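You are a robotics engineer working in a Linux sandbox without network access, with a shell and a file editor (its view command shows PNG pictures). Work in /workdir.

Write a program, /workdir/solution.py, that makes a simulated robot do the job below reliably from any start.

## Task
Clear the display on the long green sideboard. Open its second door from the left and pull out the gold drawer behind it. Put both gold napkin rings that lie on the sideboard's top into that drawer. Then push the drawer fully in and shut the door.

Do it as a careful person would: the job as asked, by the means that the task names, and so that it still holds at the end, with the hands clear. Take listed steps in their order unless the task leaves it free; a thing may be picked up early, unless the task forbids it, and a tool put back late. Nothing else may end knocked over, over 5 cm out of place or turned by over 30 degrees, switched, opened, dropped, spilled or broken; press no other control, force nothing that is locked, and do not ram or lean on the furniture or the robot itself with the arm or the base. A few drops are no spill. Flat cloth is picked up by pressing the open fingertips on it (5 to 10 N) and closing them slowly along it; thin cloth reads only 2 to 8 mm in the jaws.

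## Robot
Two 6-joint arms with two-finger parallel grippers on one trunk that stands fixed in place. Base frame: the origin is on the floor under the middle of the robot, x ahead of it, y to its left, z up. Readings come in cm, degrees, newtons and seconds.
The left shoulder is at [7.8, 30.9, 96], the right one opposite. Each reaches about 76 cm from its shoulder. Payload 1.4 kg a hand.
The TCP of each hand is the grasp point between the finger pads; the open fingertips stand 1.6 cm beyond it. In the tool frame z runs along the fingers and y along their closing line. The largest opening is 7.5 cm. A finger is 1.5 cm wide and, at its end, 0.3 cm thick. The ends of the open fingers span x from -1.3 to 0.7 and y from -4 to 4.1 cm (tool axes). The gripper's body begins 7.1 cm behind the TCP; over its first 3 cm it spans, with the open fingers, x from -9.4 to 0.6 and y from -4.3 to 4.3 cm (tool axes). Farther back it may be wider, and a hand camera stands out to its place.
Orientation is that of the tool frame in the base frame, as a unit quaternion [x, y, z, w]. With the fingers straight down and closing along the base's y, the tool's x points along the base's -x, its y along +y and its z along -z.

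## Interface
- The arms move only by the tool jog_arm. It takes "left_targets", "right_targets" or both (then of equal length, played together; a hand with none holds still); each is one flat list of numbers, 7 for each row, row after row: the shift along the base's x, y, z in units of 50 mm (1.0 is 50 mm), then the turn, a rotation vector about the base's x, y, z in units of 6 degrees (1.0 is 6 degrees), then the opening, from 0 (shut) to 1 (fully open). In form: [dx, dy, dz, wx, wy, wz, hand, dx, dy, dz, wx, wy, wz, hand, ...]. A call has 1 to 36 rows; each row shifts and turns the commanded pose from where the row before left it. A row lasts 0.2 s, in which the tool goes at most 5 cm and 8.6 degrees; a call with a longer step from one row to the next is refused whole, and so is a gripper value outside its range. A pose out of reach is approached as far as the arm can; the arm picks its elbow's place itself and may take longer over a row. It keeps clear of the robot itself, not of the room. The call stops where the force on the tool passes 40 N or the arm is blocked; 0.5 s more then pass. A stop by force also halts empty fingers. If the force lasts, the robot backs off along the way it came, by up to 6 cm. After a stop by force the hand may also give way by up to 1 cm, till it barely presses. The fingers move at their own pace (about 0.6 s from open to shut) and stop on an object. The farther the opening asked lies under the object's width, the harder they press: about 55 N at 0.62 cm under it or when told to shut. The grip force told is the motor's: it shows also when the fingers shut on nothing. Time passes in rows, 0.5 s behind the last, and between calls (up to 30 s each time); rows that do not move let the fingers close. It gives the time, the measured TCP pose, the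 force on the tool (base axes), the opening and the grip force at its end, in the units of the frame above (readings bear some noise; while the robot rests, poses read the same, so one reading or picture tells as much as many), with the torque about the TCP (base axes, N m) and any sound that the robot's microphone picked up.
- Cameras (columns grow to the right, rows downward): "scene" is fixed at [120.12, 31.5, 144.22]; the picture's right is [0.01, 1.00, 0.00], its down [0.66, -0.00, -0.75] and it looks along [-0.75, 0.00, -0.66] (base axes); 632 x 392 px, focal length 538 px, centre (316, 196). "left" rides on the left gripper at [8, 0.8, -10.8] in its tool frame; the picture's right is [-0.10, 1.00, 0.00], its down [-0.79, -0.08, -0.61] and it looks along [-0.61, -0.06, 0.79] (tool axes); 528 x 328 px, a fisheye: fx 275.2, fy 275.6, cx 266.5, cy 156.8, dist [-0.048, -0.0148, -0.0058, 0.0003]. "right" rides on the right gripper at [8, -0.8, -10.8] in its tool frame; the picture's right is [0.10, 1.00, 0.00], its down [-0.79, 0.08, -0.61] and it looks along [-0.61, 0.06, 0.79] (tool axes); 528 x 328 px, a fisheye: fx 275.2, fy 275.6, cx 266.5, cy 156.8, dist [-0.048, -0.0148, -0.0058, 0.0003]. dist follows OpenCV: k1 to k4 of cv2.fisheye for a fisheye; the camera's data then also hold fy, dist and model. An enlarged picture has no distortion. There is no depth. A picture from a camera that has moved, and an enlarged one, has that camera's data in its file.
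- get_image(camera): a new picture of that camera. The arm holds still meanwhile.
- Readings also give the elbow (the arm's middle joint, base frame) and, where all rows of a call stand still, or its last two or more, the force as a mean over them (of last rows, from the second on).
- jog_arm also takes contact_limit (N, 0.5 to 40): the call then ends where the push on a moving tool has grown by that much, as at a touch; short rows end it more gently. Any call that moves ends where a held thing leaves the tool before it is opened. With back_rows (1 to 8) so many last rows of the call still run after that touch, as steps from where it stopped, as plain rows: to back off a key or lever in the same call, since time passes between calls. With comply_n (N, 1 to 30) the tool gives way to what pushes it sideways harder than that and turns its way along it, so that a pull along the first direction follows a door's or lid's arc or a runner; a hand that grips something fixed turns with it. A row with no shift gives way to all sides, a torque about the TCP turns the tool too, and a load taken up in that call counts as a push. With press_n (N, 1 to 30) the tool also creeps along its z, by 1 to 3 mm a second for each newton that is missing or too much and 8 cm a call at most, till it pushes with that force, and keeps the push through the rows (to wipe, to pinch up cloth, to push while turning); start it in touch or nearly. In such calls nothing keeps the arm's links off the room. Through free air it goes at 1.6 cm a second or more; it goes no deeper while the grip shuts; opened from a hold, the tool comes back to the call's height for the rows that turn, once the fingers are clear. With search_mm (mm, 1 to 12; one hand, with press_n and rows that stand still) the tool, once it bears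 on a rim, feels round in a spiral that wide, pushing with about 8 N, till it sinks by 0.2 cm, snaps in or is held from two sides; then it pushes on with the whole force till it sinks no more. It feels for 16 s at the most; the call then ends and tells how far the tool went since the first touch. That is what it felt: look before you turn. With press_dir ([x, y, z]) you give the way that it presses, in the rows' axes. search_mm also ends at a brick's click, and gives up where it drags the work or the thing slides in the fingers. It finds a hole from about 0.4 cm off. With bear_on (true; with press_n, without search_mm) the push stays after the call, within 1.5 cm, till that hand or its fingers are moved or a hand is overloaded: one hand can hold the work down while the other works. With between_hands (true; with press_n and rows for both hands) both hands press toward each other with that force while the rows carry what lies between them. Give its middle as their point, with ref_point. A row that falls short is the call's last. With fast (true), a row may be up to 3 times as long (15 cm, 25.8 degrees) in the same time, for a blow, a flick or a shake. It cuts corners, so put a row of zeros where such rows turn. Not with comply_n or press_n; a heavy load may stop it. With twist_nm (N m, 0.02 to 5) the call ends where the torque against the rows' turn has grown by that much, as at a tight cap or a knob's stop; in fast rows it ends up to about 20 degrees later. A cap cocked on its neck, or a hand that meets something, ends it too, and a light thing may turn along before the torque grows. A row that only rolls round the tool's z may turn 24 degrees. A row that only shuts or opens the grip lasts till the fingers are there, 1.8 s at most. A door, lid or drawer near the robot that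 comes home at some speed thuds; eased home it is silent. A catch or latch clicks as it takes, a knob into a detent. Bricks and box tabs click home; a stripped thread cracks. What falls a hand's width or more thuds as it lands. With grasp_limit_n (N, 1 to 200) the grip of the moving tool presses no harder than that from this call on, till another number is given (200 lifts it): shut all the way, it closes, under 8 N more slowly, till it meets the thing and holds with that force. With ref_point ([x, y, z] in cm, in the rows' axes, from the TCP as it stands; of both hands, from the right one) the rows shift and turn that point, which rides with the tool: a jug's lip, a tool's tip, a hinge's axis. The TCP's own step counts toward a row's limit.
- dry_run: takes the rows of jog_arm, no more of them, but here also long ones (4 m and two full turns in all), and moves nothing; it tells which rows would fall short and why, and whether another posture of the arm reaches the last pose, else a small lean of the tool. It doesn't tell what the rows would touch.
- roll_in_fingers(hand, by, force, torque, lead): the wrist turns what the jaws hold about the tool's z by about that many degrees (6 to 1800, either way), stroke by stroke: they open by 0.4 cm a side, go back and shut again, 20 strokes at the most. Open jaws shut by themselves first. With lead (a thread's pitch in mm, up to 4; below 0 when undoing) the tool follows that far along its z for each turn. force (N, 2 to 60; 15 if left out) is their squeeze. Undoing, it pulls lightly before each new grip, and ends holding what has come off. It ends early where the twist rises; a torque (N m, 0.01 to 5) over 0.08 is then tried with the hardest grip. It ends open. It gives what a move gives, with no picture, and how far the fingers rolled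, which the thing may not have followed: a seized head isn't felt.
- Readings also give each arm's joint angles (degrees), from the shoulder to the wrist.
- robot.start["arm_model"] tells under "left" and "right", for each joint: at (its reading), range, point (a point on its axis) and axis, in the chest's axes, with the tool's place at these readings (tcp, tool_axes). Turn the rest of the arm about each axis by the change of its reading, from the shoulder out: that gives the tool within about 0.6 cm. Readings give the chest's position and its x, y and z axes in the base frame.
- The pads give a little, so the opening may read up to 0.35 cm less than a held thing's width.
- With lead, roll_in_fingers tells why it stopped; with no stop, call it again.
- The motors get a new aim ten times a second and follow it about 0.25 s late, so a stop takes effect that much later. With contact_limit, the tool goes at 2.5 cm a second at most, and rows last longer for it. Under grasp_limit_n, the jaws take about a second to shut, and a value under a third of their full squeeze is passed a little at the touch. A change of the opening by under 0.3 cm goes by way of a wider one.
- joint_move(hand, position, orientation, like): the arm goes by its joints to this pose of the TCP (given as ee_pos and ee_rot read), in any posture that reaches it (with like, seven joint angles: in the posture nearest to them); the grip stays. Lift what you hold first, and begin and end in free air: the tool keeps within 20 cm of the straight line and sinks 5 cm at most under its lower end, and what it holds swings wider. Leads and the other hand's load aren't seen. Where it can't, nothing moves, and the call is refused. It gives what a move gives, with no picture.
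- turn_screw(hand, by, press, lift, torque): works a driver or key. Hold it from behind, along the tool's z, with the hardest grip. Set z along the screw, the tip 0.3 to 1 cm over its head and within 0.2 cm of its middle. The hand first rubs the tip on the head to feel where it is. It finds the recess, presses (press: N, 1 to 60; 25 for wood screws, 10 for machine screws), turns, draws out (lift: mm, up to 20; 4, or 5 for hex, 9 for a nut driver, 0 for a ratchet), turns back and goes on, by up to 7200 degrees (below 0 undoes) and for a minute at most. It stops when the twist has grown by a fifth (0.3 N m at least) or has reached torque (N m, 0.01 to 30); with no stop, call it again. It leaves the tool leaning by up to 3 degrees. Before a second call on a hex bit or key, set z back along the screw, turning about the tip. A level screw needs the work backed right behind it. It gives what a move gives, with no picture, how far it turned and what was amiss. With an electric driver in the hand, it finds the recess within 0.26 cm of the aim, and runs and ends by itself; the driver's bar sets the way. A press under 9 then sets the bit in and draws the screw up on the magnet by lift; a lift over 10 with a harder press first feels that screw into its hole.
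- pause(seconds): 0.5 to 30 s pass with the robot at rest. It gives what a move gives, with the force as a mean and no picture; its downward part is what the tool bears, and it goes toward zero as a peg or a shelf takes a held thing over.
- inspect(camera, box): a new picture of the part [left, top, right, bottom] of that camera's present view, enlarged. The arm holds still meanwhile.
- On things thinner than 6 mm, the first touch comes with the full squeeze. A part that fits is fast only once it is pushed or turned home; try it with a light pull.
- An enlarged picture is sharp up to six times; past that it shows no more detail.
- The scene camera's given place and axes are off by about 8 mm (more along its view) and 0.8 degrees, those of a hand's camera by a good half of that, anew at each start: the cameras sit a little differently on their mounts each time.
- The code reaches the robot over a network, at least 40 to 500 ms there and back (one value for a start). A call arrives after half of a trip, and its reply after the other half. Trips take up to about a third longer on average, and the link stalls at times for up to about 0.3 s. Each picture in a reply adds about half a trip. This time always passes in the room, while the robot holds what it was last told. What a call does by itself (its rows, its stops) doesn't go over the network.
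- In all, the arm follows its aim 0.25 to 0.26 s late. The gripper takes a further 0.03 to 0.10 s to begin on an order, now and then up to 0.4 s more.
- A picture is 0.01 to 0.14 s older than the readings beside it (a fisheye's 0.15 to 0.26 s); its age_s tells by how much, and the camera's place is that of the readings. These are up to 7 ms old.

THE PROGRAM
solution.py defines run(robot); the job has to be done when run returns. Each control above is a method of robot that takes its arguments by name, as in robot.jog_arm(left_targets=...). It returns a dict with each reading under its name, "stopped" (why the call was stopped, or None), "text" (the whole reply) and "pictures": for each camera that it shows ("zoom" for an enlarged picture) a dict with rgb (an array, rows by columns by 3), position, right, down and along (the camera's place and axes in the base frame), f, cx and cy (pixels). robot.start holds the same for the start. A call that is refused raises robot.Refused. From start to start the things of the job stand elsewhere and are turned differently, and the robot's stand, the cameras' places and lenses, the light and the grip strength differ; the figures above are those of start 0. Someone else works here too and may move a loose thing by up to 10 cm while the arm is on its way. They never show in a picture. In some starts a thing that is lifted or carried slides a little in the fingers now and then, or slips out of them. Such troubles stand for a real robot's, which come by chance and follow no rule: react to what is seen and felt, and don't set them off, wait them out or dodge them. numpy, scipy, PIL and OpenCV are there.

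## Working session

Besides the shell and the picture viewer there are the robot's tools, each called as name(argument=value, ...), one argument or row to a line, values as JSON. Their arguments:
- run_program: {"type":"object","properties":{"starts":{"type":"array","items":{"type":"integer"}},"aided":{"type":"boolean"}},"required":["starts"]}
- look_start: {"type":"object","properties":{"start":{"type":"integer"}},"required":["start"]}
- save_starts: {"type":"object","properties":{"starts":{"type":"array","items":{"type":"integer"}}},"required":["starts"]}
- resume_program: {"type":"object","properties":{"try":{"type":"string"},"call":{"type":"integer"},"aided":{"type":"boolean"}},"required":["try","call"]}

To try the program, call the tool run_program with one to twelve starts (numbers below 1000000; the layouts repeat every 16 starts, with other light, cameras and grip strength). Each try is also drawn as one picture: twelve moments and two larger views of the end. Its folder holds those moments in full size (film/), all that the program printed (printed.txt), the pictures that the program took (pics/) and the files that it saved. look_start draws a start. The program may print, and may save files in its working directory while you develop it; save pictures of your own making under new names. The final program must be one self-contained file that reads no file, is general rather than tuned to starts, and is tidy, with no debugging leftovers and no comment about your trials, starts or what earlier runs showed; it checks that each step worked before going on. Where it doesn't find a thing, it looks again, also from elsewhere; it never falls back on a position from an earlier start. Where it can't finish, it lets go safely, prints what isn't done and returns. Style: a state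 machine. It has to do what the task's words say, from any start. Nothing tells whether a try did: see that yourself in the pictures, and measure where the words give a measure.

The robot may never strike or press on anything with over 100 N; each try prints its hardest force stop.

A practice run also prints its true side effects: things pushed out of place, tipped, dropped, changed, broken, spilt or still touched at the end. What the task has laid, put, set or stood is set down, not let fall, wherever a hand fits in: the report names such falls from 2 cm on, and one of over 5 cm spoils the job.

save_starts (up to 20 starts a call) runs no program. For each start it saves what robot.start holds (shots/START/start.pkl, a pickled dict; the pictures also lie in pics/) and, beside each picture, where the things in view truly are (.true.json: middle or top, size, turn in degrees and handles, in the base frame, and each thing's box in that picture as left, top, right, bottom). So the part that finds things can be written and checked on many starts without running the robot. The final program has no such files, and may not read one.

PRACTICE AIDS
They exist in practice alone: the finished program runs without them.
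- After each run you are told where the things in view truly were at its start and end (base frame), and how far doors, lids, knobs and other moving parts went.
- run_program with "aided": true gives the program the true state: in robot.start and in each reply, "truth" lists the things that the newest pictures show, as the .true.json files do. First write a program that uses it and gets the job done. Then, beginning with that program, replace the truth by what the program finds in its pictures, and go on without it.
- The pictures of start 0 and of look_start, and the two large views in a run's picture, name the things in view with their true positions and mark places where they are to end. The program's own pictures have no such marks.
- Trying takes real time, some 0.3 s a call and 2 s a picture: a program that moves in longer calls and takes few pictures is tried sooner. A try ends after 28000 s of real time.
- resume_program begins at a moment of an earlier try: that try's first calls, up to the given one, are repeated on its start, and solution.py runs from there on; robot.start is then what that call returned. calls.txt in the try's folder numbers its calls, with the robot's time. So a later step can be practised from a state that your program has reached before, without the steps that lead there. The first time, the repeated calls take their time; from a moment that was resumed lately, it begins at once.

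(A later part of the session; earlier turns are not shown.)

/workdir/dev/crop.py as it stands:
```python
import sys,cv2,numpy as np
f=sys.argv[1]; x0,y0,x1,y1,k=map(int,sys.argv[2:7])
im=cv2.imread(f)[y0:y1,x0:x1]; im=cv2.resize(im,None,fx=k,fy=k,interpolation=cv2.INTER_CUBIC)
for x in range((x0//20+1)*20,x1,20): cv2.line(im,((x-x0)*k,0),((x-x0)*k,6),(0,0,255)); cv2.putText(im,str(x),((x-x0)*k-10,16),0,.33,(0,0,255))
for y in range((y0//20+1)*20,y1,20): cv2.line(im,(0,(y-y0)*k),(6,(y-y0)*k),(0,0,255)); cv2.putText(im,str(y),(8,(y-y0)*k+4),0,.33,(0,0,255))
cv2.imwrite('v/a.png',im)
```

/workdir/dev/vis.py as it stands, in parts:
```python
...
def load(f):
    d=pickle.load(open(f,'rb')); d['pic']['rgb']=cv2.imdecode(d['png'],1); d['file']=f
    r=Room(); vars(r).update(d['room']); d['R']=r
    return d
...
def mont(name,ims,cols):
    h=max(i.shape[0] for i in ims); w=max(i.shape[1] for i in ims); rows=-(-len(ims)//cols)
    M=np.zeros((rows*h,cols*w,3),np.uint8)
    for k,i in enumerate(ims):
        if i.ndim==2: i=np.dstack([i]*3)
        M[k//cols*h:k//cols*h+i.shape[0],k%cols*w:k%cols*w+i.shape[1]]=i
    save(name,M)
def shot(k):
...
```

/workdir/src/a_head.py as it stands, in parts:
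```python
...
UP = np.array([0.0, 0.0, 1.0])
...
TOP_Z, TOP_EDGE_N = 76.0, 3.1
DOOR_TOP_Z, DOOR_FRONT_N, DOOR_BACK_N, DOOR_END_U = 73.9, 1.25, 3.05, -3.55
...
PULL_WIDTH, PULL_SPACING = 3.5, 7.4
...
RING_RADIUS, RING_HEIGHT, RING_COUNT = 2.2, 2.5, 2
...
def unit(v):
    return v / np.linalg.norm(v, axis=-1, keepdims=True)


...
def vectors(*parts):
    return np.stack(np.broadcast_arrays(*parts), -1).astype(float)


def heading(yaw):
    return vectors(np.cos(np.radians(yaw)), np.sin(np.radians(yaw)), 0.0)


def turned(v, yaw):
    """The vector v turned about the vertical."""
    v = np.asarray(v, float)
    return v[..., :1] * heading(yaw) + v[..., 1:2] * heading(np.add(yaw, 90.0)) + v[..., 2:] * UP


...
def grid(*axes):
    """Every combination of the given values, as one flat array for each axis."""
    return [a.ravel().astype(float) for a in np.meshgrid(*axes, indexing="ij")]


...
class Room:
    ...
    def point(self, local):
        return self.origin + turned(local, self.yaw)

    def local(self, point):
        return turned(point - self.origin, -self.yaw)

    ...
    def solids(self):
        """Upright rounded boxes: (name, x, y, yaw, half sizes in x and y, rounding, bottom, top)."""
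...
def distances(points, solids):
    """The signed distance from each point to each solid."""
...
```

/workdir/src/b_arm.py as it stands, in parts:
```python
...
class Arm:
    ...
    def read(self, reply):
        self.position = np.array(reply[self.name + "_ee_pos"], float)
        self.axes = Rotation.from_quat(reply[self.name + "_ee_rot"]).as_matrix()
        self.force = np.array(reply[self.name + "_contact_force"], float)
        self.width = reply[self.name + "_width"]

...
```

View /workdir/v/a.png

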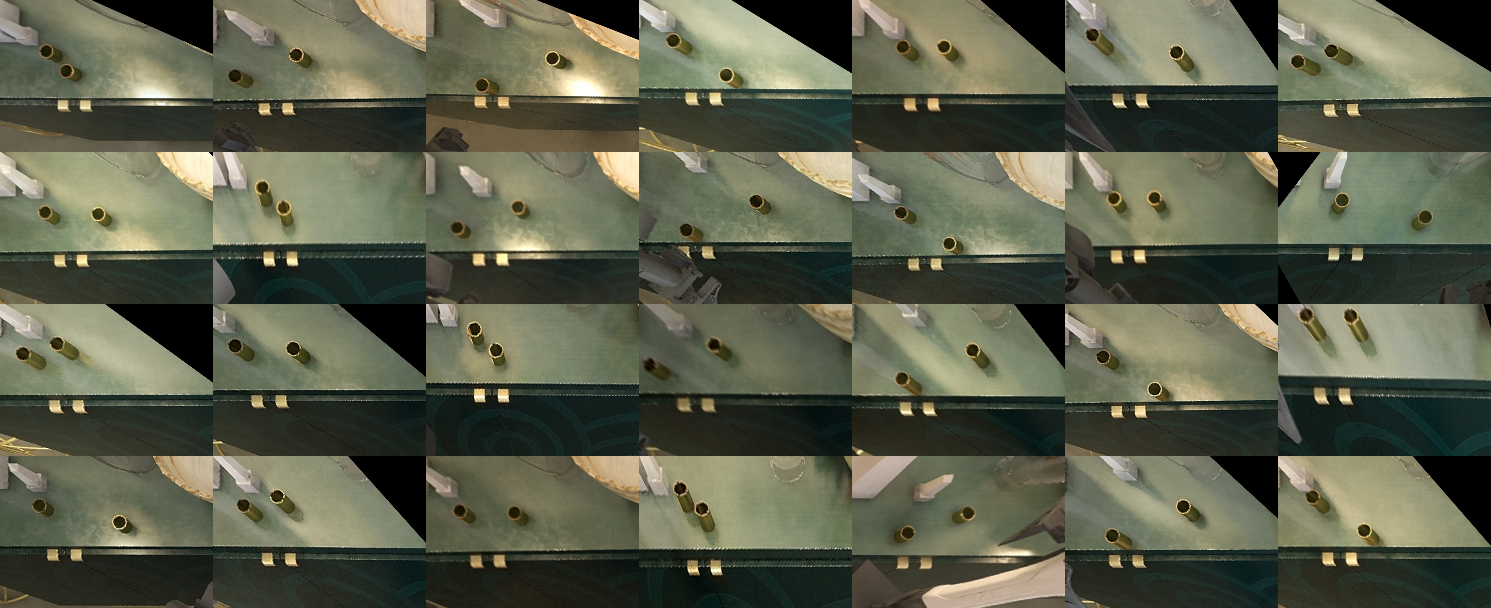

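```bash
cd /workdir && cat > src/c_view.py <<'EOF'


# ---------------------------------------------------------------- pictures

class View:
    """A picture with its camera's data, and the two features that things are told apart by."""

    def __init__(self, picture, mount=None, shift=0.0):
        mount = mount or picture
        self.position = np.array(mount["position"], float) + shift
        self.axes = Rotation.from_matrix(np.transpose([mount[key] for key in ("right", "down", "along")])).as_matrix()
        self.focal = np.array([picture["f"], picture.get("fy", picture["f"])])
        self.centre = np.array([picture["cx"], picture["cy"]])
        self.lens = picture["dist"] if picture.get("model") == "fisheye" else None
        rgb = cv2.GaussianBlur(np.asarray(picture["rgb"], np.float32), (0, 0), 0.8)
        red, green, blue = np.moveaxis(np.log(rgb + 6), -1, 0)
        self.light = (red + green) / 2
        self.gold = self.light - blue

    def project(self, points):
        x, y, z = np.moveaxis((points - self.position) @ self.axes, -1, 0)
        off = np.hypot(x, y) + 1e-9
        angle = np.minimum(np.arctan2(off, z), 1.45)
        if self.lens is None:
            radius = np.tan(angle)
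        else:
            radius = np.where(angle < 1.0, angle * np.polyval([*self.lens[::-1], 1.0], angle ** 2), 9.0)
        return self.centre + self.focal * vectors(x, y) * (radius / off)[..., None]

    def frame(self, point):
        """Rows: two directions across the line of sight to the point, and that line."""
        sight = unit(point - self.position)
        across = unit(np.cross(self.axes[:, 1], sight))
        return np.stack([across, np.cross(sight, across), sight], -2)

    def at_height(self, point, z):
        """The point slid along its line of sight to this height."""
        return self.position + (point - self.position) * (z - self.position[2]) / (point[2] - self.position[2])

    def sample(self, image, points):
        return pixel_values(image, self.project(points))

    def blobs(self, image, centres, radius, least, most=6):
        """The centres at which a thing of this radius stands out in the image, strongest first."""
        around = circle(radius, 12)[:, :2] @ self.frame(centres)[:, :2]
        core, middle, outside = (self.sample(image, centres[:, None] + size * around) for size in (0.25, 0.55, 1.5))
        contrast = np.nan_to_num((core + middle).mean(1) / 2 - np.sort(outside, 1)[:, 7])
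        found = []
        while len(found) < most and contrast.max() > least:
            found.append(centres[contrast.argmax()])
            apart = np.linalg.norm((centres - found[-1]) @ self.frame(found[-1])[:2].T, axis=1)
            contrast[apart < 1.3 * radius] = 0.0
        return found

    def outline(self, shape, count=48):
        """Points along the silhouette of a convex shape, and its outward normals in the picture."""
        pixels = self.project(shape)
        hull = cv2.convexHull(pixels.astype(np.float32), returnPoints=False)[:, 0]
        loop = np.r_[hull, hull[0]]
        sides = np.diff(pixels[loop], axis=0) + 1e-9
        length = np.r_[0.0, np.cumsum(np.linalg.norm(sides, axis=1))]
        at = (np.arange(count) + 0.5) / count * length[-1]
        points = vectors(*(np.interp(at, length, shape[loop, k]) for k in range(3)))
        return points, unit(sides[np.searchsorted(length, at) - 1])[:, ::-1] * [1, -1]

    def fit(self, image, shapes, reach, contrast, depth=0.15):
        """The shift that lays the shapes' outlines on a fall of the image's value, and how well (0 to 1).

        It is sought within reach across the line of sight, and within that share of the range along it.
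        """
        shift = np.zeros(3)
        steps = vectors(*grid(np.linspace(-1, 1, 9), np.linspace(-1, 1, 9), np.linspace(-1, 1, 5 if depth else 1)))
        for level in range(5):
            points, normals = map(np.concatenate, zip(*(self.outline(shape + shift) for shape in shapes)))
            middle = points.mean(0)
            distance = np.linalg.norm(middle - self.position)
            span = np.array([reach, reach, depth * distance]) * np.array([0.45, 0.45, 0.55]) ** level
            shifts = (steps * span) @ self.frame(middle)
            pixels = self.project(points + shifts[:, None])
            gap = normals * max(1.5, self.focal[0] / distance * max(span[0] / 4, 0.1))
            fall = np.nan_to_num(pixel_values(image, pixels - gap) - pixel_values(image, pixels + gap))
            scores = np.tanh(fall / contrast).mean(1)
            shift += shifts[scores.argmax()]
        return shift, scores.max()


def pixel_values(image, pixels):
    return ndimage.map_coordinates(image, [pixels[..., 1], pixels[..., 0]], order=1, cval=np.nan)


def circle(radius, count=24):
    return radius * heading(np.arange(count) * 360.0 / count)


def pull_shape(u):
    profile = [(3.05, 74.1), (0.8, 74.1), (0.0, 73.9), (-0.45, 73.5), (-0.45, 73.3), (3.05, 73.9)]
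    return np.array([(u + side * PULL_WIDTH / 2, n, z) for side in (-1, 1) for n, z in profile])


def ring_shape(axis):
    across = Rotation.align_vectors([axis], [UP])[0].apply(circle(RING_RADIUS))
    return np.concatenate([across + end * RING_HEIGHT * axis for end in (-0.5, 0.5)])


def ball_shape(radius):
    return np.concatenate([circle(radius * np.cos(a)) + radius * np.sin(a) * UP for a in np.linspace(-1.45, 1.45, 12)])


def pull_pairs(view):
    """Where two bright pulls stand side by side on dark doors within reach: (strength, origin, yaw)."""
    cell = 0.5
    x, y = np.meshgrid(np.arange(-20, 105, cell), np.arange(-115, 115, cell), indexing="ij")
    places = vectors(x, y, DOOR_TOP_Z)
    light, gold = (cv2.GaussianBlur(view.sample(image, places), (5, 5), 1.0) for image in (view.light, view.gold))
    spots = np.argwhere(light - ndimage.minimum_filter(np.nan_to_num(light, nan=9.0), 13) > 0.7)
    spots = spots[gold[tuple(spots.T)] > np.nanmedian(gold)]
    pulls = [(0.0, 1.3, 0), (-PULL_SPACING, 1.3, 0)]
    doors = [(u, n, 0) for u in (4.0, -PULL_SPACING / 2, -PULL_SPACING - 4) for n in (1.0, -2.0)]
    doors += [(0.0, -2.5, 0), (-PULL_SPACING, -2.5, 0)]
    tops = [(u, 10.0, 0) for u in (-15, -4, 8)]
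    yaws = np.arange(0.0, 360.0, 7.5)
    strength = np.zeros((len(yaws), len(spots)))
    for k, yaw in enumerate(yaws):
        cells = spots[:, None] + turned(np.array(pulls + doors + tops) - pulls[0], yaw)[:, :2] / cell
        values = np.nan_to_num(pixel_values(light.T, cells), nan=np.nanmedian(light))
        dark = values[:, 2:10].max(1)
        strength[k] = np.minimum(values[:, :2].min(1) - dark, 2 * (np.median(values[:, 10:], 1) - dark))
    found = []
    while len(found) < 3 and len(spots) and strength.max() > 0.3:
        k, best = np.unravel_index(strength.argmax(), strength.shape)
        origin = places[tuple(spots[best])] * [1, 1, 0] - turned(pulls[0], yaws[k])
        found.append((strength.max(), origin, yaws[k]))
        strength[:, np.linalg.norm(spots - spots[best], axis=1) * cell < 12] = 0.0
    return found


def fit_edge(view, origin, yaw, sweep):
    """The heading of the top's front edge, sought within sweep of yaw, and how well it shows (0 to 1)."""
    u, offset, spread = np.arange(-50.0, 100.0, 1.5), 0.0, 2.0
    for _ in range(4):
        turns, offsets = grid(np.linspace(-sweep, sweep, 17), np.linspace(-spread, spread, 13))
        top, front = (view.sample(view.light, origin + turned(
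            vectors(u, TOP_EDGE_N + offset + offsets[:, None] + side * max(spread / 3, 0.4), TOP_Z),
            yaw + turns[:, None])) for side in (1, -1))
        scores = np.nan_to_num(np.tanh((top - front) / 0.6)).sum(1)
        best = scores.argmax()
        yaw, offset, sweep, spread = yaw + turns[best], offset + offsets[best], sweep / 3, spread / 2.5
    return yaw, scores[best] / max(np.isfinite(top[best]).sum(), 20)
EOF
cat > dev/t_front.py <<'EOF'
exec(open('/workdir/dev/vis.py').read()); exec(open('/workdir/src/c_view.py').read())
import time
E=[]
cam=sys.argv[1]
for k in range(56):
    st,T,R=shot(k)
    if R.origin is None: R=shot(k%16)[2]
    V=View(st['pictures'][cam]); t=time.time(); F=pull_pairs(V); out=[]
    for s,o,y in F:
        y2,q=fit_edge(V,o,y,12)
        sh,q2=V.fit(V.light,[o+turned(pull_shape(u),y2) for u in(0,-PULL_SPACING)],1.0,0.6,0 if cam=='scene' else .1)
        o2=V.at_height(o+sh+74*UP,74); e=R.local(o2)[:2]; dy=(y2-R.yaw+180)%360-180
        ok=np.linalg.norm(e)<6
        out.append(f'{"OK" if ok else "--"} s{s:.2f} e{q:.2f} f{q2:.2f} ({e[0]:.1f},{e[1]:.1f}) {dy:.1f}')
        if ok:E.append([*e,dy])
    print(k,' | '.join(out))
print(len(E),np.mean(E,0),np.std(E,0),time.time()-t)
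EOF
python3 dev/t_front.py scene
```

```text
0 OK s1.04 e0.77 f0.89 (2.9,-1.0) -0.2 | -- s0.40 e0.05 f0.26 (-57.6,30.3) -76.7
1 OK s1.33 e0.85 f0.94 (0.5,2.4) -0.8
2 OK s1.37 e0.78 f0.95 (-0.8,-1.9) 0.8 | -- s0.46 e0.03 f0.25 (-98.8,17.9) -74.7 | -- s0.43 e0.22 f0.52 (-59.8,32.1) -21.6
3 -- s0.69 e0.02 f0.14 (-101.4,33.1) -148.8 | OK s0.68 e0.05 f0.34 (-0.8,1.4) 47.9 | -- s0.35 e0.26 f0.38 (-78.4,13.2) -32.1
4 OK s0.93 e0.78 f0.85 (0.1,0.1) -1.0 | -- s0.61 e0.05 f0.13 (-76.9,61.5) -152.9 | -- s0.58 e0.05 f0.32 (-91.8,31.3) -88.6
5 OK s1.63 e0.62 f0.97 (0.1,1.3) 0.2 | -- s0.47 e0.06 f0.29 (-66.0,13.7) -127.1
6 OK s1.29 e0.94 f0.90 (-0.4,1.4) -0.3 | -- s0.35 e0.16 f0.13 (16.6,2.1) -31.4
7 OK s2.08 e0.78 f0.97 (0.4,0.4) 1.3 | -- s0.32 e0.03 f0.36 (-72.0,33.4) -142.1
8 OK s1.57 e0.94 f0.95 (1.4,-0.4) 0.0 | -- s0.54 e0.01 f0.13 (-71.7,36.7) -137.6
9 OK s1.48 e0.66 f0.94 (-0.0,-2.0) 0.8
10 OK s1.89 e0.67 f0.96 (-0.3,1.0) 0.0 | -- s0.54 e0.02 f0.42 (-94.9,21.2) -135.6 | -- s0.32 e0.17 f0.32 (14.4,8.0) -3.9
11 OK s1.32 e0.89 f0.94 (1.0,0.4) 0.0 | -- s0.48 e0.46 f0.30 (6.0,-45.3) -45.7 | -- s0.36 e0.13 f0.33 (-51.6,8.8) -3.8
12 OK s0.99 e0.95 f0.91 (-0.9,-2.2) 1.1
13 OK s0.81 e0.70 f0.72 (-0.2,-1.3) 1.0 | -- s0.58 e0.03 f0.13 (-53.1,68.4) -140.5 | -- s0.48 e0.10 f0.37 (-70.0,16.5) -12.1
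14 OK s1.36 e0.91 f0.93 (1.8,-1.8) 0.6
15 
16 OK s1.96 e0.77 f0.95 (0.8,-0.9) 0.4 | -- s0.55 e0.02 f0.17 (-24.5,56.4) -178.8 | -- s0.50 e0.02 f0.10 (41.5,58.6) -172.4
17 OK s1.38 e0.95 f0.93 (-1.7,0.4) -0.7
18 OK s1.52 e0.74 f0.94 (-0.3,-1.6) 0.3 | -- s0.61 e0.09 f0.12 (35.9,56.1) 120.7
19 OK s0.69 e0.69 f0.96 (1.1,-2.1) 0.5 | -- s0.55 e0.01 f0.35 (-75.1,10.0) -87.4 | -- s0.51 e0.07 f0.28 (-105.9,36.2) -149.0
20 OK s0.90 e0.73 f0.81 (-2.9,1.0) 0.1 | -- s0.59 e0.05 f0.07 (-68.9,64.4) -120.6 | -- s0.40 e0.05 f0.23 (-73.9,37.6) 19.8
21 OK s1.17 e0.85 f0.90 (-0.6,-1.3) 0.5 | -- s0.48 e0.05 f0.38 (-63.6,30.2) -99.2
22 OK s1.25 e0.87 f0.94 (2.4,-3.1) 0.8 | -- s0.62 e0.13 f0.16 (20.7,-2.7) -30.8 | -- s0.46 e0.07 f0.29 (-74.1,31.8) 26.3
23 OK s1.68 e0.95 f0.95 (-1.9,1.0) 0.3 | -- s0.41 e0.04 f0.22 (-68.3,42.4) -84.2
24 OK s1.74 e0.66 f0.96 (-0.7,-0.4) 0.4
25 OK s1.03 e0.75 f0.88 (0.2,2.6) -0.3 | -- s0.32 e0.08 f0.19 (44.9,7.1) 16.2
26 OK s1.64 e0.73 f0.89 (1.0,0.3) -0.1 | -- s0.37 e0.18 f0.18 (70.8,4.4) 30.4
27 OK s1.56 e0.93 f0.96 (-0.6,-1.4) 0.1
28 OK s1.35 e0.95 f0.94 (0.3,0.3) 0.1
29 OK s1.74 e0.87 f0.98 (0.0,1.0) 0.3 | -- s0.37 e0.06 f0.31 (-64.8,16.6) 75.6
30 OK s1.42 e0.97 f0.95 (-3.2,1.9) 0.0
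31 OK s1.32 e0.83 f0.93 (-3.6,1.6) -0.4 | -- s0.44 e0.13 f0.39 (-81.3,26.3) -21.5 | -- s0.42 e0.11 f0.16 (-76.6,38.8) -47.6
32 OK s2.03 e0.97 f0.97 (0.1,3.9) -0.3 | -- s0.77 e0.02 f0.12 (41.3,57.4) -177.9
33 OK s1.63 e0.93 f0.94 (-0.5,1.7) -0.1 | -- s0.49 e0.02 f0.11 (-77.6,24.4) -128.8
34 OK s1.30 e0.79 f0.94 (-2.9,0.7) -0.6 | -- s0.58 e0.03 f0.38 (-72.3,15.4) -100.7 | -- s0.55 e0.16 f0.10 (19.9,75.5) 122.9
35 OK s0.81 e0.71 f0.94 (-0.5,-0.8) 0.5 | -- s0.45 e0.05 f0.25 (-35.4,99.3) -126.5 | -- s0.33 e0.03 f0.25 (-65.8,-1.2) 74.0
36 OK s1.61 e0.83 f0.94 (-0.2,-0.5) -0.1
37 OK s1.40 e0.90 f0.94 (0.8,-1.9) 0.6 | -- s0.49 e0.01 f0.06 (-58.2,39.5) -124.6
38 OK s1.38 e0.86 f0.94 (-0.6,-1.5) 0.7 | -- s0.55 e0.19 f0.16 (18.2,-0.9) -31.6
39 OK s1.45 e0.96 f0.95 (-0.2,-0.9) 0.4
40 OK s1.93 e0.75 f0.94 (-3.7,4.0) -1.0 | -- s0.70 e0.02 f0.10 (-89.5,22.0) -127.2 | -- s0.69 e0.02 f0.15 (34.2,52.8) 131.3
41 OK s1.69 e0.72 f0.95 (-2.1,0.3) -0.5 | -- s0.32 e0.24 f0.29 (-23.3,-15.1) 159.6
42 OK s1.44 e0.96 f0.96 (-0.4,1.3) -0.1 | -- s0.46 e0.09 f0.38 (-80.7,29.4) 13.9
43 OK s1.59 e0.75 f0.97 (-1.1,-1.0) 0.3 | -- s0.40 e0.02 f0.08 (-93.6,5.5) -96.6
44 OK s1.42 e0.97 f0.95 (0.1,-0.0) -0.7 | -- s0.56 e0.02 f0.12 (-78.9,33.8) -123.8
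45 OK s2.09 e0.78 f0.97 (0.0,-1.4) 0.6 | -- s0.48 e0.06 f0.32 (-81.1,27.3) -141.1
46 OK s1.59 e0.95 f0.96 (-1.2,-0.7) 0.8 | -- s0.67 e0.10 f0.09 (24.2,60.8) 148.1 | -- s0.35 e0.08 f0.38 (-54.7,12.5) 111.8
47 -- s0.40 e0.42 f0.24 (-8.6,7.6) -2.0 | -- s0.39 e0.67 f0.60 (7.1,2.0) -1.1
48 OK s2.02 e0.81 f0.96 (0.0,-2.5) -0.2 | -- s0.64 e0.03 f0.08 (40.3,55.5) -176.0
49 OK s1.42 e0.95 f0.94 (-1.8,-0.4) -0.3 | -- s0.44 e0.02 f0.16 (-73.4,21.7) -119.2
50 OK s0.96 e0.46 f0.81 (-0.6,-1.5) -0.3 | -- s0.40 e0.07 f0.27 (45.4,1.5) 116.8 | -- s0.35 e0.06 f0.25 (91.3,-19.3) -27.9
51 OK s1.05 e0.74 f0.95 (-0.9,3.3) 0.8 | -- s0.67 e0.03 f0.12 (37.6,56.6) 133.7 | -- s0.32 e0.42 f0.31 (19.5,-31.1) -179.8
52 OK s1.47 e0.74 f0.95 (-1.4,-0.7) 0.0 | -- s0.32 e0.04 f0.30 (-81.7,25.4) -174.9
53 OK s1.64 e0.86 f0.96 (1.1,-2.0) 0.3 | -- s0.48 e0.04 f0.07 (-57.1,42.7) -138.4 | -- s0.36 e0.06 f0.24 (-76.4,8.1) 117.8
54 OK s1.51 e0.95 f0.95 (-1.2,0.1) -0.2 | -- s0.46 e0.07 f0.27 (-84.4,25.3) 94.9 | -- s0.44 e0.02 f0.07 (-69.3,46.5) -136.0
55 OK s1.41 e0.87 f0.95 (0.8,-2.8) 1.7 | -- s0.43 e0.03 f0.14 (-79.7,35.3) -128.9
54 [-0.39 -0.12  1.04] [1.34 1.65 6.46] 0.36488866806030273
```

```bash
cd /workdir && cat > dev/t_top.py <<'EOF'
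exec(open('/workdir/dev/vis.py').read()); exec(open('/workdir/src/c_view.py').read())
import time
def obelisk():
    base=[(x,y,z) for x in(-2.25,2.25) for y in(-2.25,2.25) for z in (0,2.0)]
    return np.array(base+[(x,y,7.6) for x in(-.9,.9) for y in(-.9,.9)]+[(0,0,9.)])
good=[];bad=[];og=[];ob=[];err=[]
for k in range(56):
    st,T,R=shot(k)
    if R.origin is None: continue
    T=T+shot(k%16)[1]+shot(k%16+16)[1]+shot(k%16+32)[1]
    V=View(st['pictures']['scene']); F=pull_pairs(V)
    if not F: continue
    s,o,y=F[0]; y,q=fit_edge(V,o,y,12)
    sh,q2=V.fit(V.light,[o+turned(pull_shape(u),y) for u in(0,-PULL_SPACING)],1.0,0.6,0)
    if q2<.7: continue
    o=V.at_height(o+sh+74*UP,74)-74*UP; V.position+=R.origin-o; R.yaw=y
    u,n=grid(np.arange(-35,50,.8),np.arange(3,42,.8))
    true=np.array([t['centre'] for t in T if 'ring' in t['name']]); hit=0
    for c in V.blobs(V.gold,R.point(vectors(u,n,77.25)),2.3,.12):
        sh,q=V.fit(V.gold,[c+ring_shape(UP)],1.0,.3,0); c=V.at_height(c+sh,77.25); e=np.linalg.norm(true-c,axis=1).min()
        if e<2.5: good.append(q); err.append(e); hit+=1
        else: bad.append((round(q,2),k,*R.local(c)[:2].round().tolist()))
    if hit!=2: print(k,'hits',hit)
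    true=np.array([t['centre'] for t in T if 'obel' in t['name']]); hit=0
    for c in V.blobs(-V.gold,R.point(vectors(u,n,78.5)),2.6,.02,8):
        sh,q=V.fit(-V.gold,[c-2.5*UP+turned(obelisk(),y)],1.5,.08,0); c=V.at_height(c+sh,78.5); e=np.linalg.norm((true-c)[:,:2],axis=1).min()
        if e<3: og.append((round(q,2),round(e,1),k)); hit+=1
        else: ob.append((round(q,2),k,*R.local(c)[:2].round().tolist()))
    if not hit: print(k,'no obelisk')
print(np.sort(good)[:12],np.sort(err)[-8:]); print(sorted(bad)[::-1][:14]); print(np.array(sorted(og))[:14].tolist(),len(og)); print(np.array(sorted(ob)[::-1][:24]).tolist())
EOF
python3 dev/t_top.py; python3 dev/crop.py shots/3/pics/000_left.png 0 0 528 328 1; python3 - <<'EOF'
exec(open('/workdir/dev/vis.py').read())
a=load('/workdir/runs/007_start0/v079_measure_ring.pkl')['pic']['rgb'][60:230,360:480]
b=load('/workdir/runs/007_start3/v004_survey_top.pkl')['pic']['rgb'][60:145,480:540]
mont('/workdir/v/a.png',[cv2.resize(a,None,fx=2,fy=2),cv2.resize(b,None,fx=4,fy=4,interpolation=cv2.INTER_CUBIC)],2)
EOF
```

```text
0 no obelisk
2 hits 3
4 hits 3
5 hits 4
6 hits 3
8 hits 4Traceback (most recent call last):
  File "/workdir/dev/t_top.py", line 26, in <module>
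    sh,q=V.fit(-V.gold,[c-2.5*UP+turned(obelisk(),y)],1.5,.08,0); c=V.at_height(c+sh,78.5); e=np.linalg.norm((true-c)[:,:2],axis=1).min()
                                                                                                              ~~~~^~
ValueError: operands could not be broadcast together with shapes (0,) (3,) 
```

View /workdir/v/a.png

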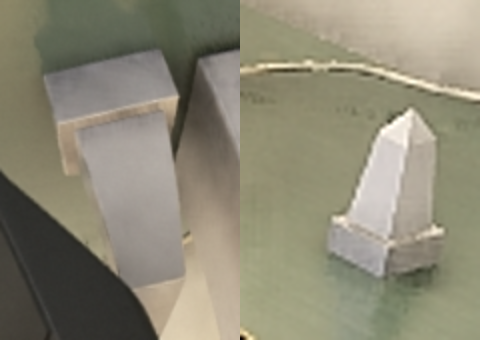

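```bash
cd /workdir && python3 - <<'EOF'
import re
s=open('src/c_view.py').read()
s=s.replace("        self.gold = self.light - blue\n","        self.gold = self.light - blue\n        self.pale = (red + blue) / 2 - green\n").replace("the two features","the features")
open('src/c_view.py','w').write(s)
s=open('dev/t_top.py').read()
s=s.replace("for z in (0,2.0)]","for z in (0,1.6)]").replace("(x,y,7.6) for x in(-.9,.9) for y in(-.9,.9)","(x,y,7.8) for x in(-1,1) for y in(-1,1)").replace("-V.gold","V.pale")
s=s.replace("true=np.array([t['centre'] for t in T if 'obel' in t['name']]); hit=0","true=np.array([t['centre'] for t in T if 'obel' in t['name']]+[[0,0,0]]); hit=0")
s=s.replace("if hit!=2:","if hit<2:").replace("if not hit: print(k,'no obelisk')","if not hit: print(k,'no obelisk',len(true))").replace("o=V.at_height","u=0;o=V.at_height")
s=s.replace("for c in V.blobs(V.pale,R.point(vectors(u,n,78.5)),2.6,.02,8):","C=R.point(vectors(u,n,78.5)); C=C[distances(C,[x for x in R.solids() if x[0] in('lamp','bowl')]).min(1)>2]\n    for c in V.blobs(V.pale,C,2.6,.01,8):")
open('dev/t_top.py','w').write(s)
EOF
python3 dev/t_top.py
```

```text
10 no obelisk 1
26 no obelisk 1
42 no obelisk 1
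[0.25 0.26 0.29 0.33 0.33 0.35 0.42 0.49 0.49 0.52 0.52 0.54] [1.32 1.43 1.48 1.73 1.95 1.96 2.02 2.35]
[(np.float32(0.96), 35, 6.0, 35.0), (np.float32(0.96), 35, 6.0, 35.0), (np.float32(0.86), 35, 13.0, 43.0), (np.float32(0.82), 42, 11.0, 39.0), (np.float32(0.82), 42, 11.0, 39.0), (np.float32(0.75), 31, 4.0, 38.0), (np.float32(0.74), 22, 7.0, 41.0), (np.float32(0.74), 22, 6.0, 40.0), (np.float32(0.68), 1, 3.0, 44.0), (np.float32(0.67), 18, 20.0, 43.0), (np.float32(0.67), 18, 3.0, 43.0), (np.float32(0.65), 31, 3.0, 39.0), (np.float32(0.61), 50, 49.0, 41.0), (np.float32(0.6), 18, 18.0, 39.0)]
[[0.10999999940395355, 1.8, 39.0], [0.23999999463558197, 0.9, 4.0], [0.25, 1.7, 28.0], [0.2800000011920929, 1.9, 51.0], [0.2800000011920929, 2.3, 24.0], [0.36000001430511475, 1.3, 0.0], [0.3700000047683716, 0.5, 33.0], [0.3700000047683716, 0.6, 17.0], [0.3799999952316284, 0.3, 41.0], [0.3799999952316284, 0.8, 14.0], [0.38999998569488525, 1.8, 52.0], [0.4000000059604645, 0.2, 12.0], [0.4000000059604645, 0.7, 48.0], [0.4099999964237213, 0.2, 49.0]] 105
[[0.7599999904632568, 42.0, -10.0, 23.0], [0.7599999904632568, 42.0, -10.0, 23.0], [0.6899999976158142, 26.0, -10.0, 23.0], [0.550000011920929, 26.0, -10.0, 23.0], [0.5199999809265137, 10.0, -10.0, 23.0], [0.5, 40.0, -12.0, 27.0], [0.5, 10.0, -10.0, 23.0], [0.4399999976158142, 29.0, 25.0, 5.0], [0.41999998688697815, 46.0, -37.0, 5.0], [0.41999998688697815, 6.0, -38.0, 9.0], [0.4099999964237213, 29.0, -32.0, 7.0], [0.4099999964237213, 13.0, 32.0, 1.0], [0.38999998569488525, 31.0, 30.0, 5.0], [0.38999998569488525, 29.0, 21.0, 44.0], [0.3799999952316284, 20.0, -16.0, 9.0], [0.3700000047683716, 13.0, 25.0, 1.0], [0.3700000047683716, 7.0, 12.0, 5.0], [0.36000001430511475, 25.0, -15.0, 41.0], [0.36000001430511475, 23.0, -30.0, 25.0], [0.3499999940395355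, 38.0, 17.0, 5.0], [0.3499999940395355, 36.0, -29.0, 24.0], [0.3499999940395355, 35.0, -34.0, 10.0], [0.3499999940395355, 29.0, -21.0, 9.0], [0.3499999940395355, 16.0, -29.0, 24.0]]
```

```bash
cd /workdir && cat > dev/t_obel.py <<'EOF'
exec(open('/workdir/dev/vis.py').read()); exec(open('/workdir/src/c_view.py').read())
def block(*levels): return np.array([(x*h,y*h,z) for z,h in levels for x in(-1,1) for y in(-1,1)])
SH={'one':[block((0,2.25),(1.6,2.25),(7.8,1),(9,.01))],'slim':[block((0,2.2),(1.0,2.2),(7.8,.8),(9,.01))],'two':[block((0,2.25),(1.7,2.25)),block((1.7,1.7),(7.8,1),(9,.01))]}
D=[]
for k in range(56):
    st,T,R=shot(k)
    if R.origin is None: continue
    T=T+shot(k%16)[1]+shot(k%16+16)[1]+shot(k%16+32)[1]
    V=View(st['pictures']['scene']); F=pull_pairs(V)
    if not F: continue
    s,o,y=F[0]; y,q=fit_edge(V,o,y,12)
    sh,q2=V.fit(V.light,[o+turned(pull_shape(u),y) for u in(0,-PULL_SPACING)],1.0,0.6,0)
    if q2<.7: continue
    o=V.at_height(o+sh+74*UP,74)-74*UP; V.position+=R.origin-o; R.yaw=y
    ob=[t for t in T if 'obel' in t['name']]
    if k<16: print(k,ob[0].get('turn') if ob else None,R.yaw.round(),end=';')
    D.append((k,V,R,np.array(ob[0]['centre']) if ob else R.point([-10,23,80])))
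print()
u,n=grid(np.arange(-30,45,.8),np.arange(7,38,.8))
for name in SH:
  for wl,con in ((0,.08),(.1,.08),(.2,.1),(.1,.04)):
    res=[]
    for k,V,R,true in D:
        im=V.pale+wl*V.light
        C=R.point(vectors(u,n,78.5)); C=C[distances(C,[x for x in R.solids() if x[0] in('lamp','bowl','vase')]).min(1)>1]
        g=b=0
        for c in V.blobs(im,C,2.6,.01,6):
            sh,q=V.fit(im,[c-2.5*UP+turned(s,R.yaw) for s in SH[name]],1.5,con,0); c=V.at_height(c+sh,78.5); e=np.linalg.norm((true-c)[:2])
            if e<3.5: g=max(g,q)
            else: b=max(b,q)
        res.append((g,b,k))
    res=np.array(res); print(name,wl,con,'wrong',res[res[:,0]<=res[:,1]].tolist().__len__(),res[res[:,0]<=res[:,1],2],'good',np.percentile(res[:,0],[5,25,50]),'bad',np.percentile(res[:,1],[50,90,100]))
EOF
python3 dev/t_obel.py
```

```text
0 None -0.0;1 None 314.0;2 None 316.0;4 None 314.0;5 None 315.0;6 None 315.0;7 None 316.0;8 None 315.0;9 None 1.0;10 None 270.0;11 None 315.0;12 None 316.0;13 None 316.0;14 None 316.0;
one 0 0.08 wrong 0 [] good [0.38 0.52 0.62] bad [0.29 0.36 0.51]
one 0.1 0.08 wrong 0 [] good [0.54 0.64 0.74] bad [0.35 0.43 0.58]
one 0.2 0.1 wrong 0 [] good [0.56 0.66 0.74] bad [0.36 0.47 0.66]
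one 0.1 0.04 wrong 0 [] good [0.72 0.82 0.92] bad [0.45 0.53 0.8 ]
slim 0 0.08 wrong 0 [] good [0.39 0.55 0.63] bad [0.31 0.36 0.49]
slim 0.1 0.08 wrong 0 [] good [0.58 0.66 0.76] bad [0.35 0.43 0.65]
slim 0.2 0.1 wrong 0 [] good [0.62 0.7  0.78] bad [0.37 0.46 0.7 ]
slim 0.1 0.04 wrong 0 [] good [0.76 0.85 0.93] bad [0.45 0.53 0.82]
two 0 0.08 wrong 0 [] good [0.29 0.41 0.47] bad [0.24 0.28 0.36]
two 0.1 0.08 wrong 0 [] good [0.44 0.52 0.58] bad [0.27 0.32 0.43]
two 0.2 0.1 wrong 0 [] good [0.49 0.56 0.59] bad [0.27 0.36 0.51]
two 0.1 0.04 wrong 0 [] good [0.59 0.66 0.73] bad [0.35 0.42 0.63]
```

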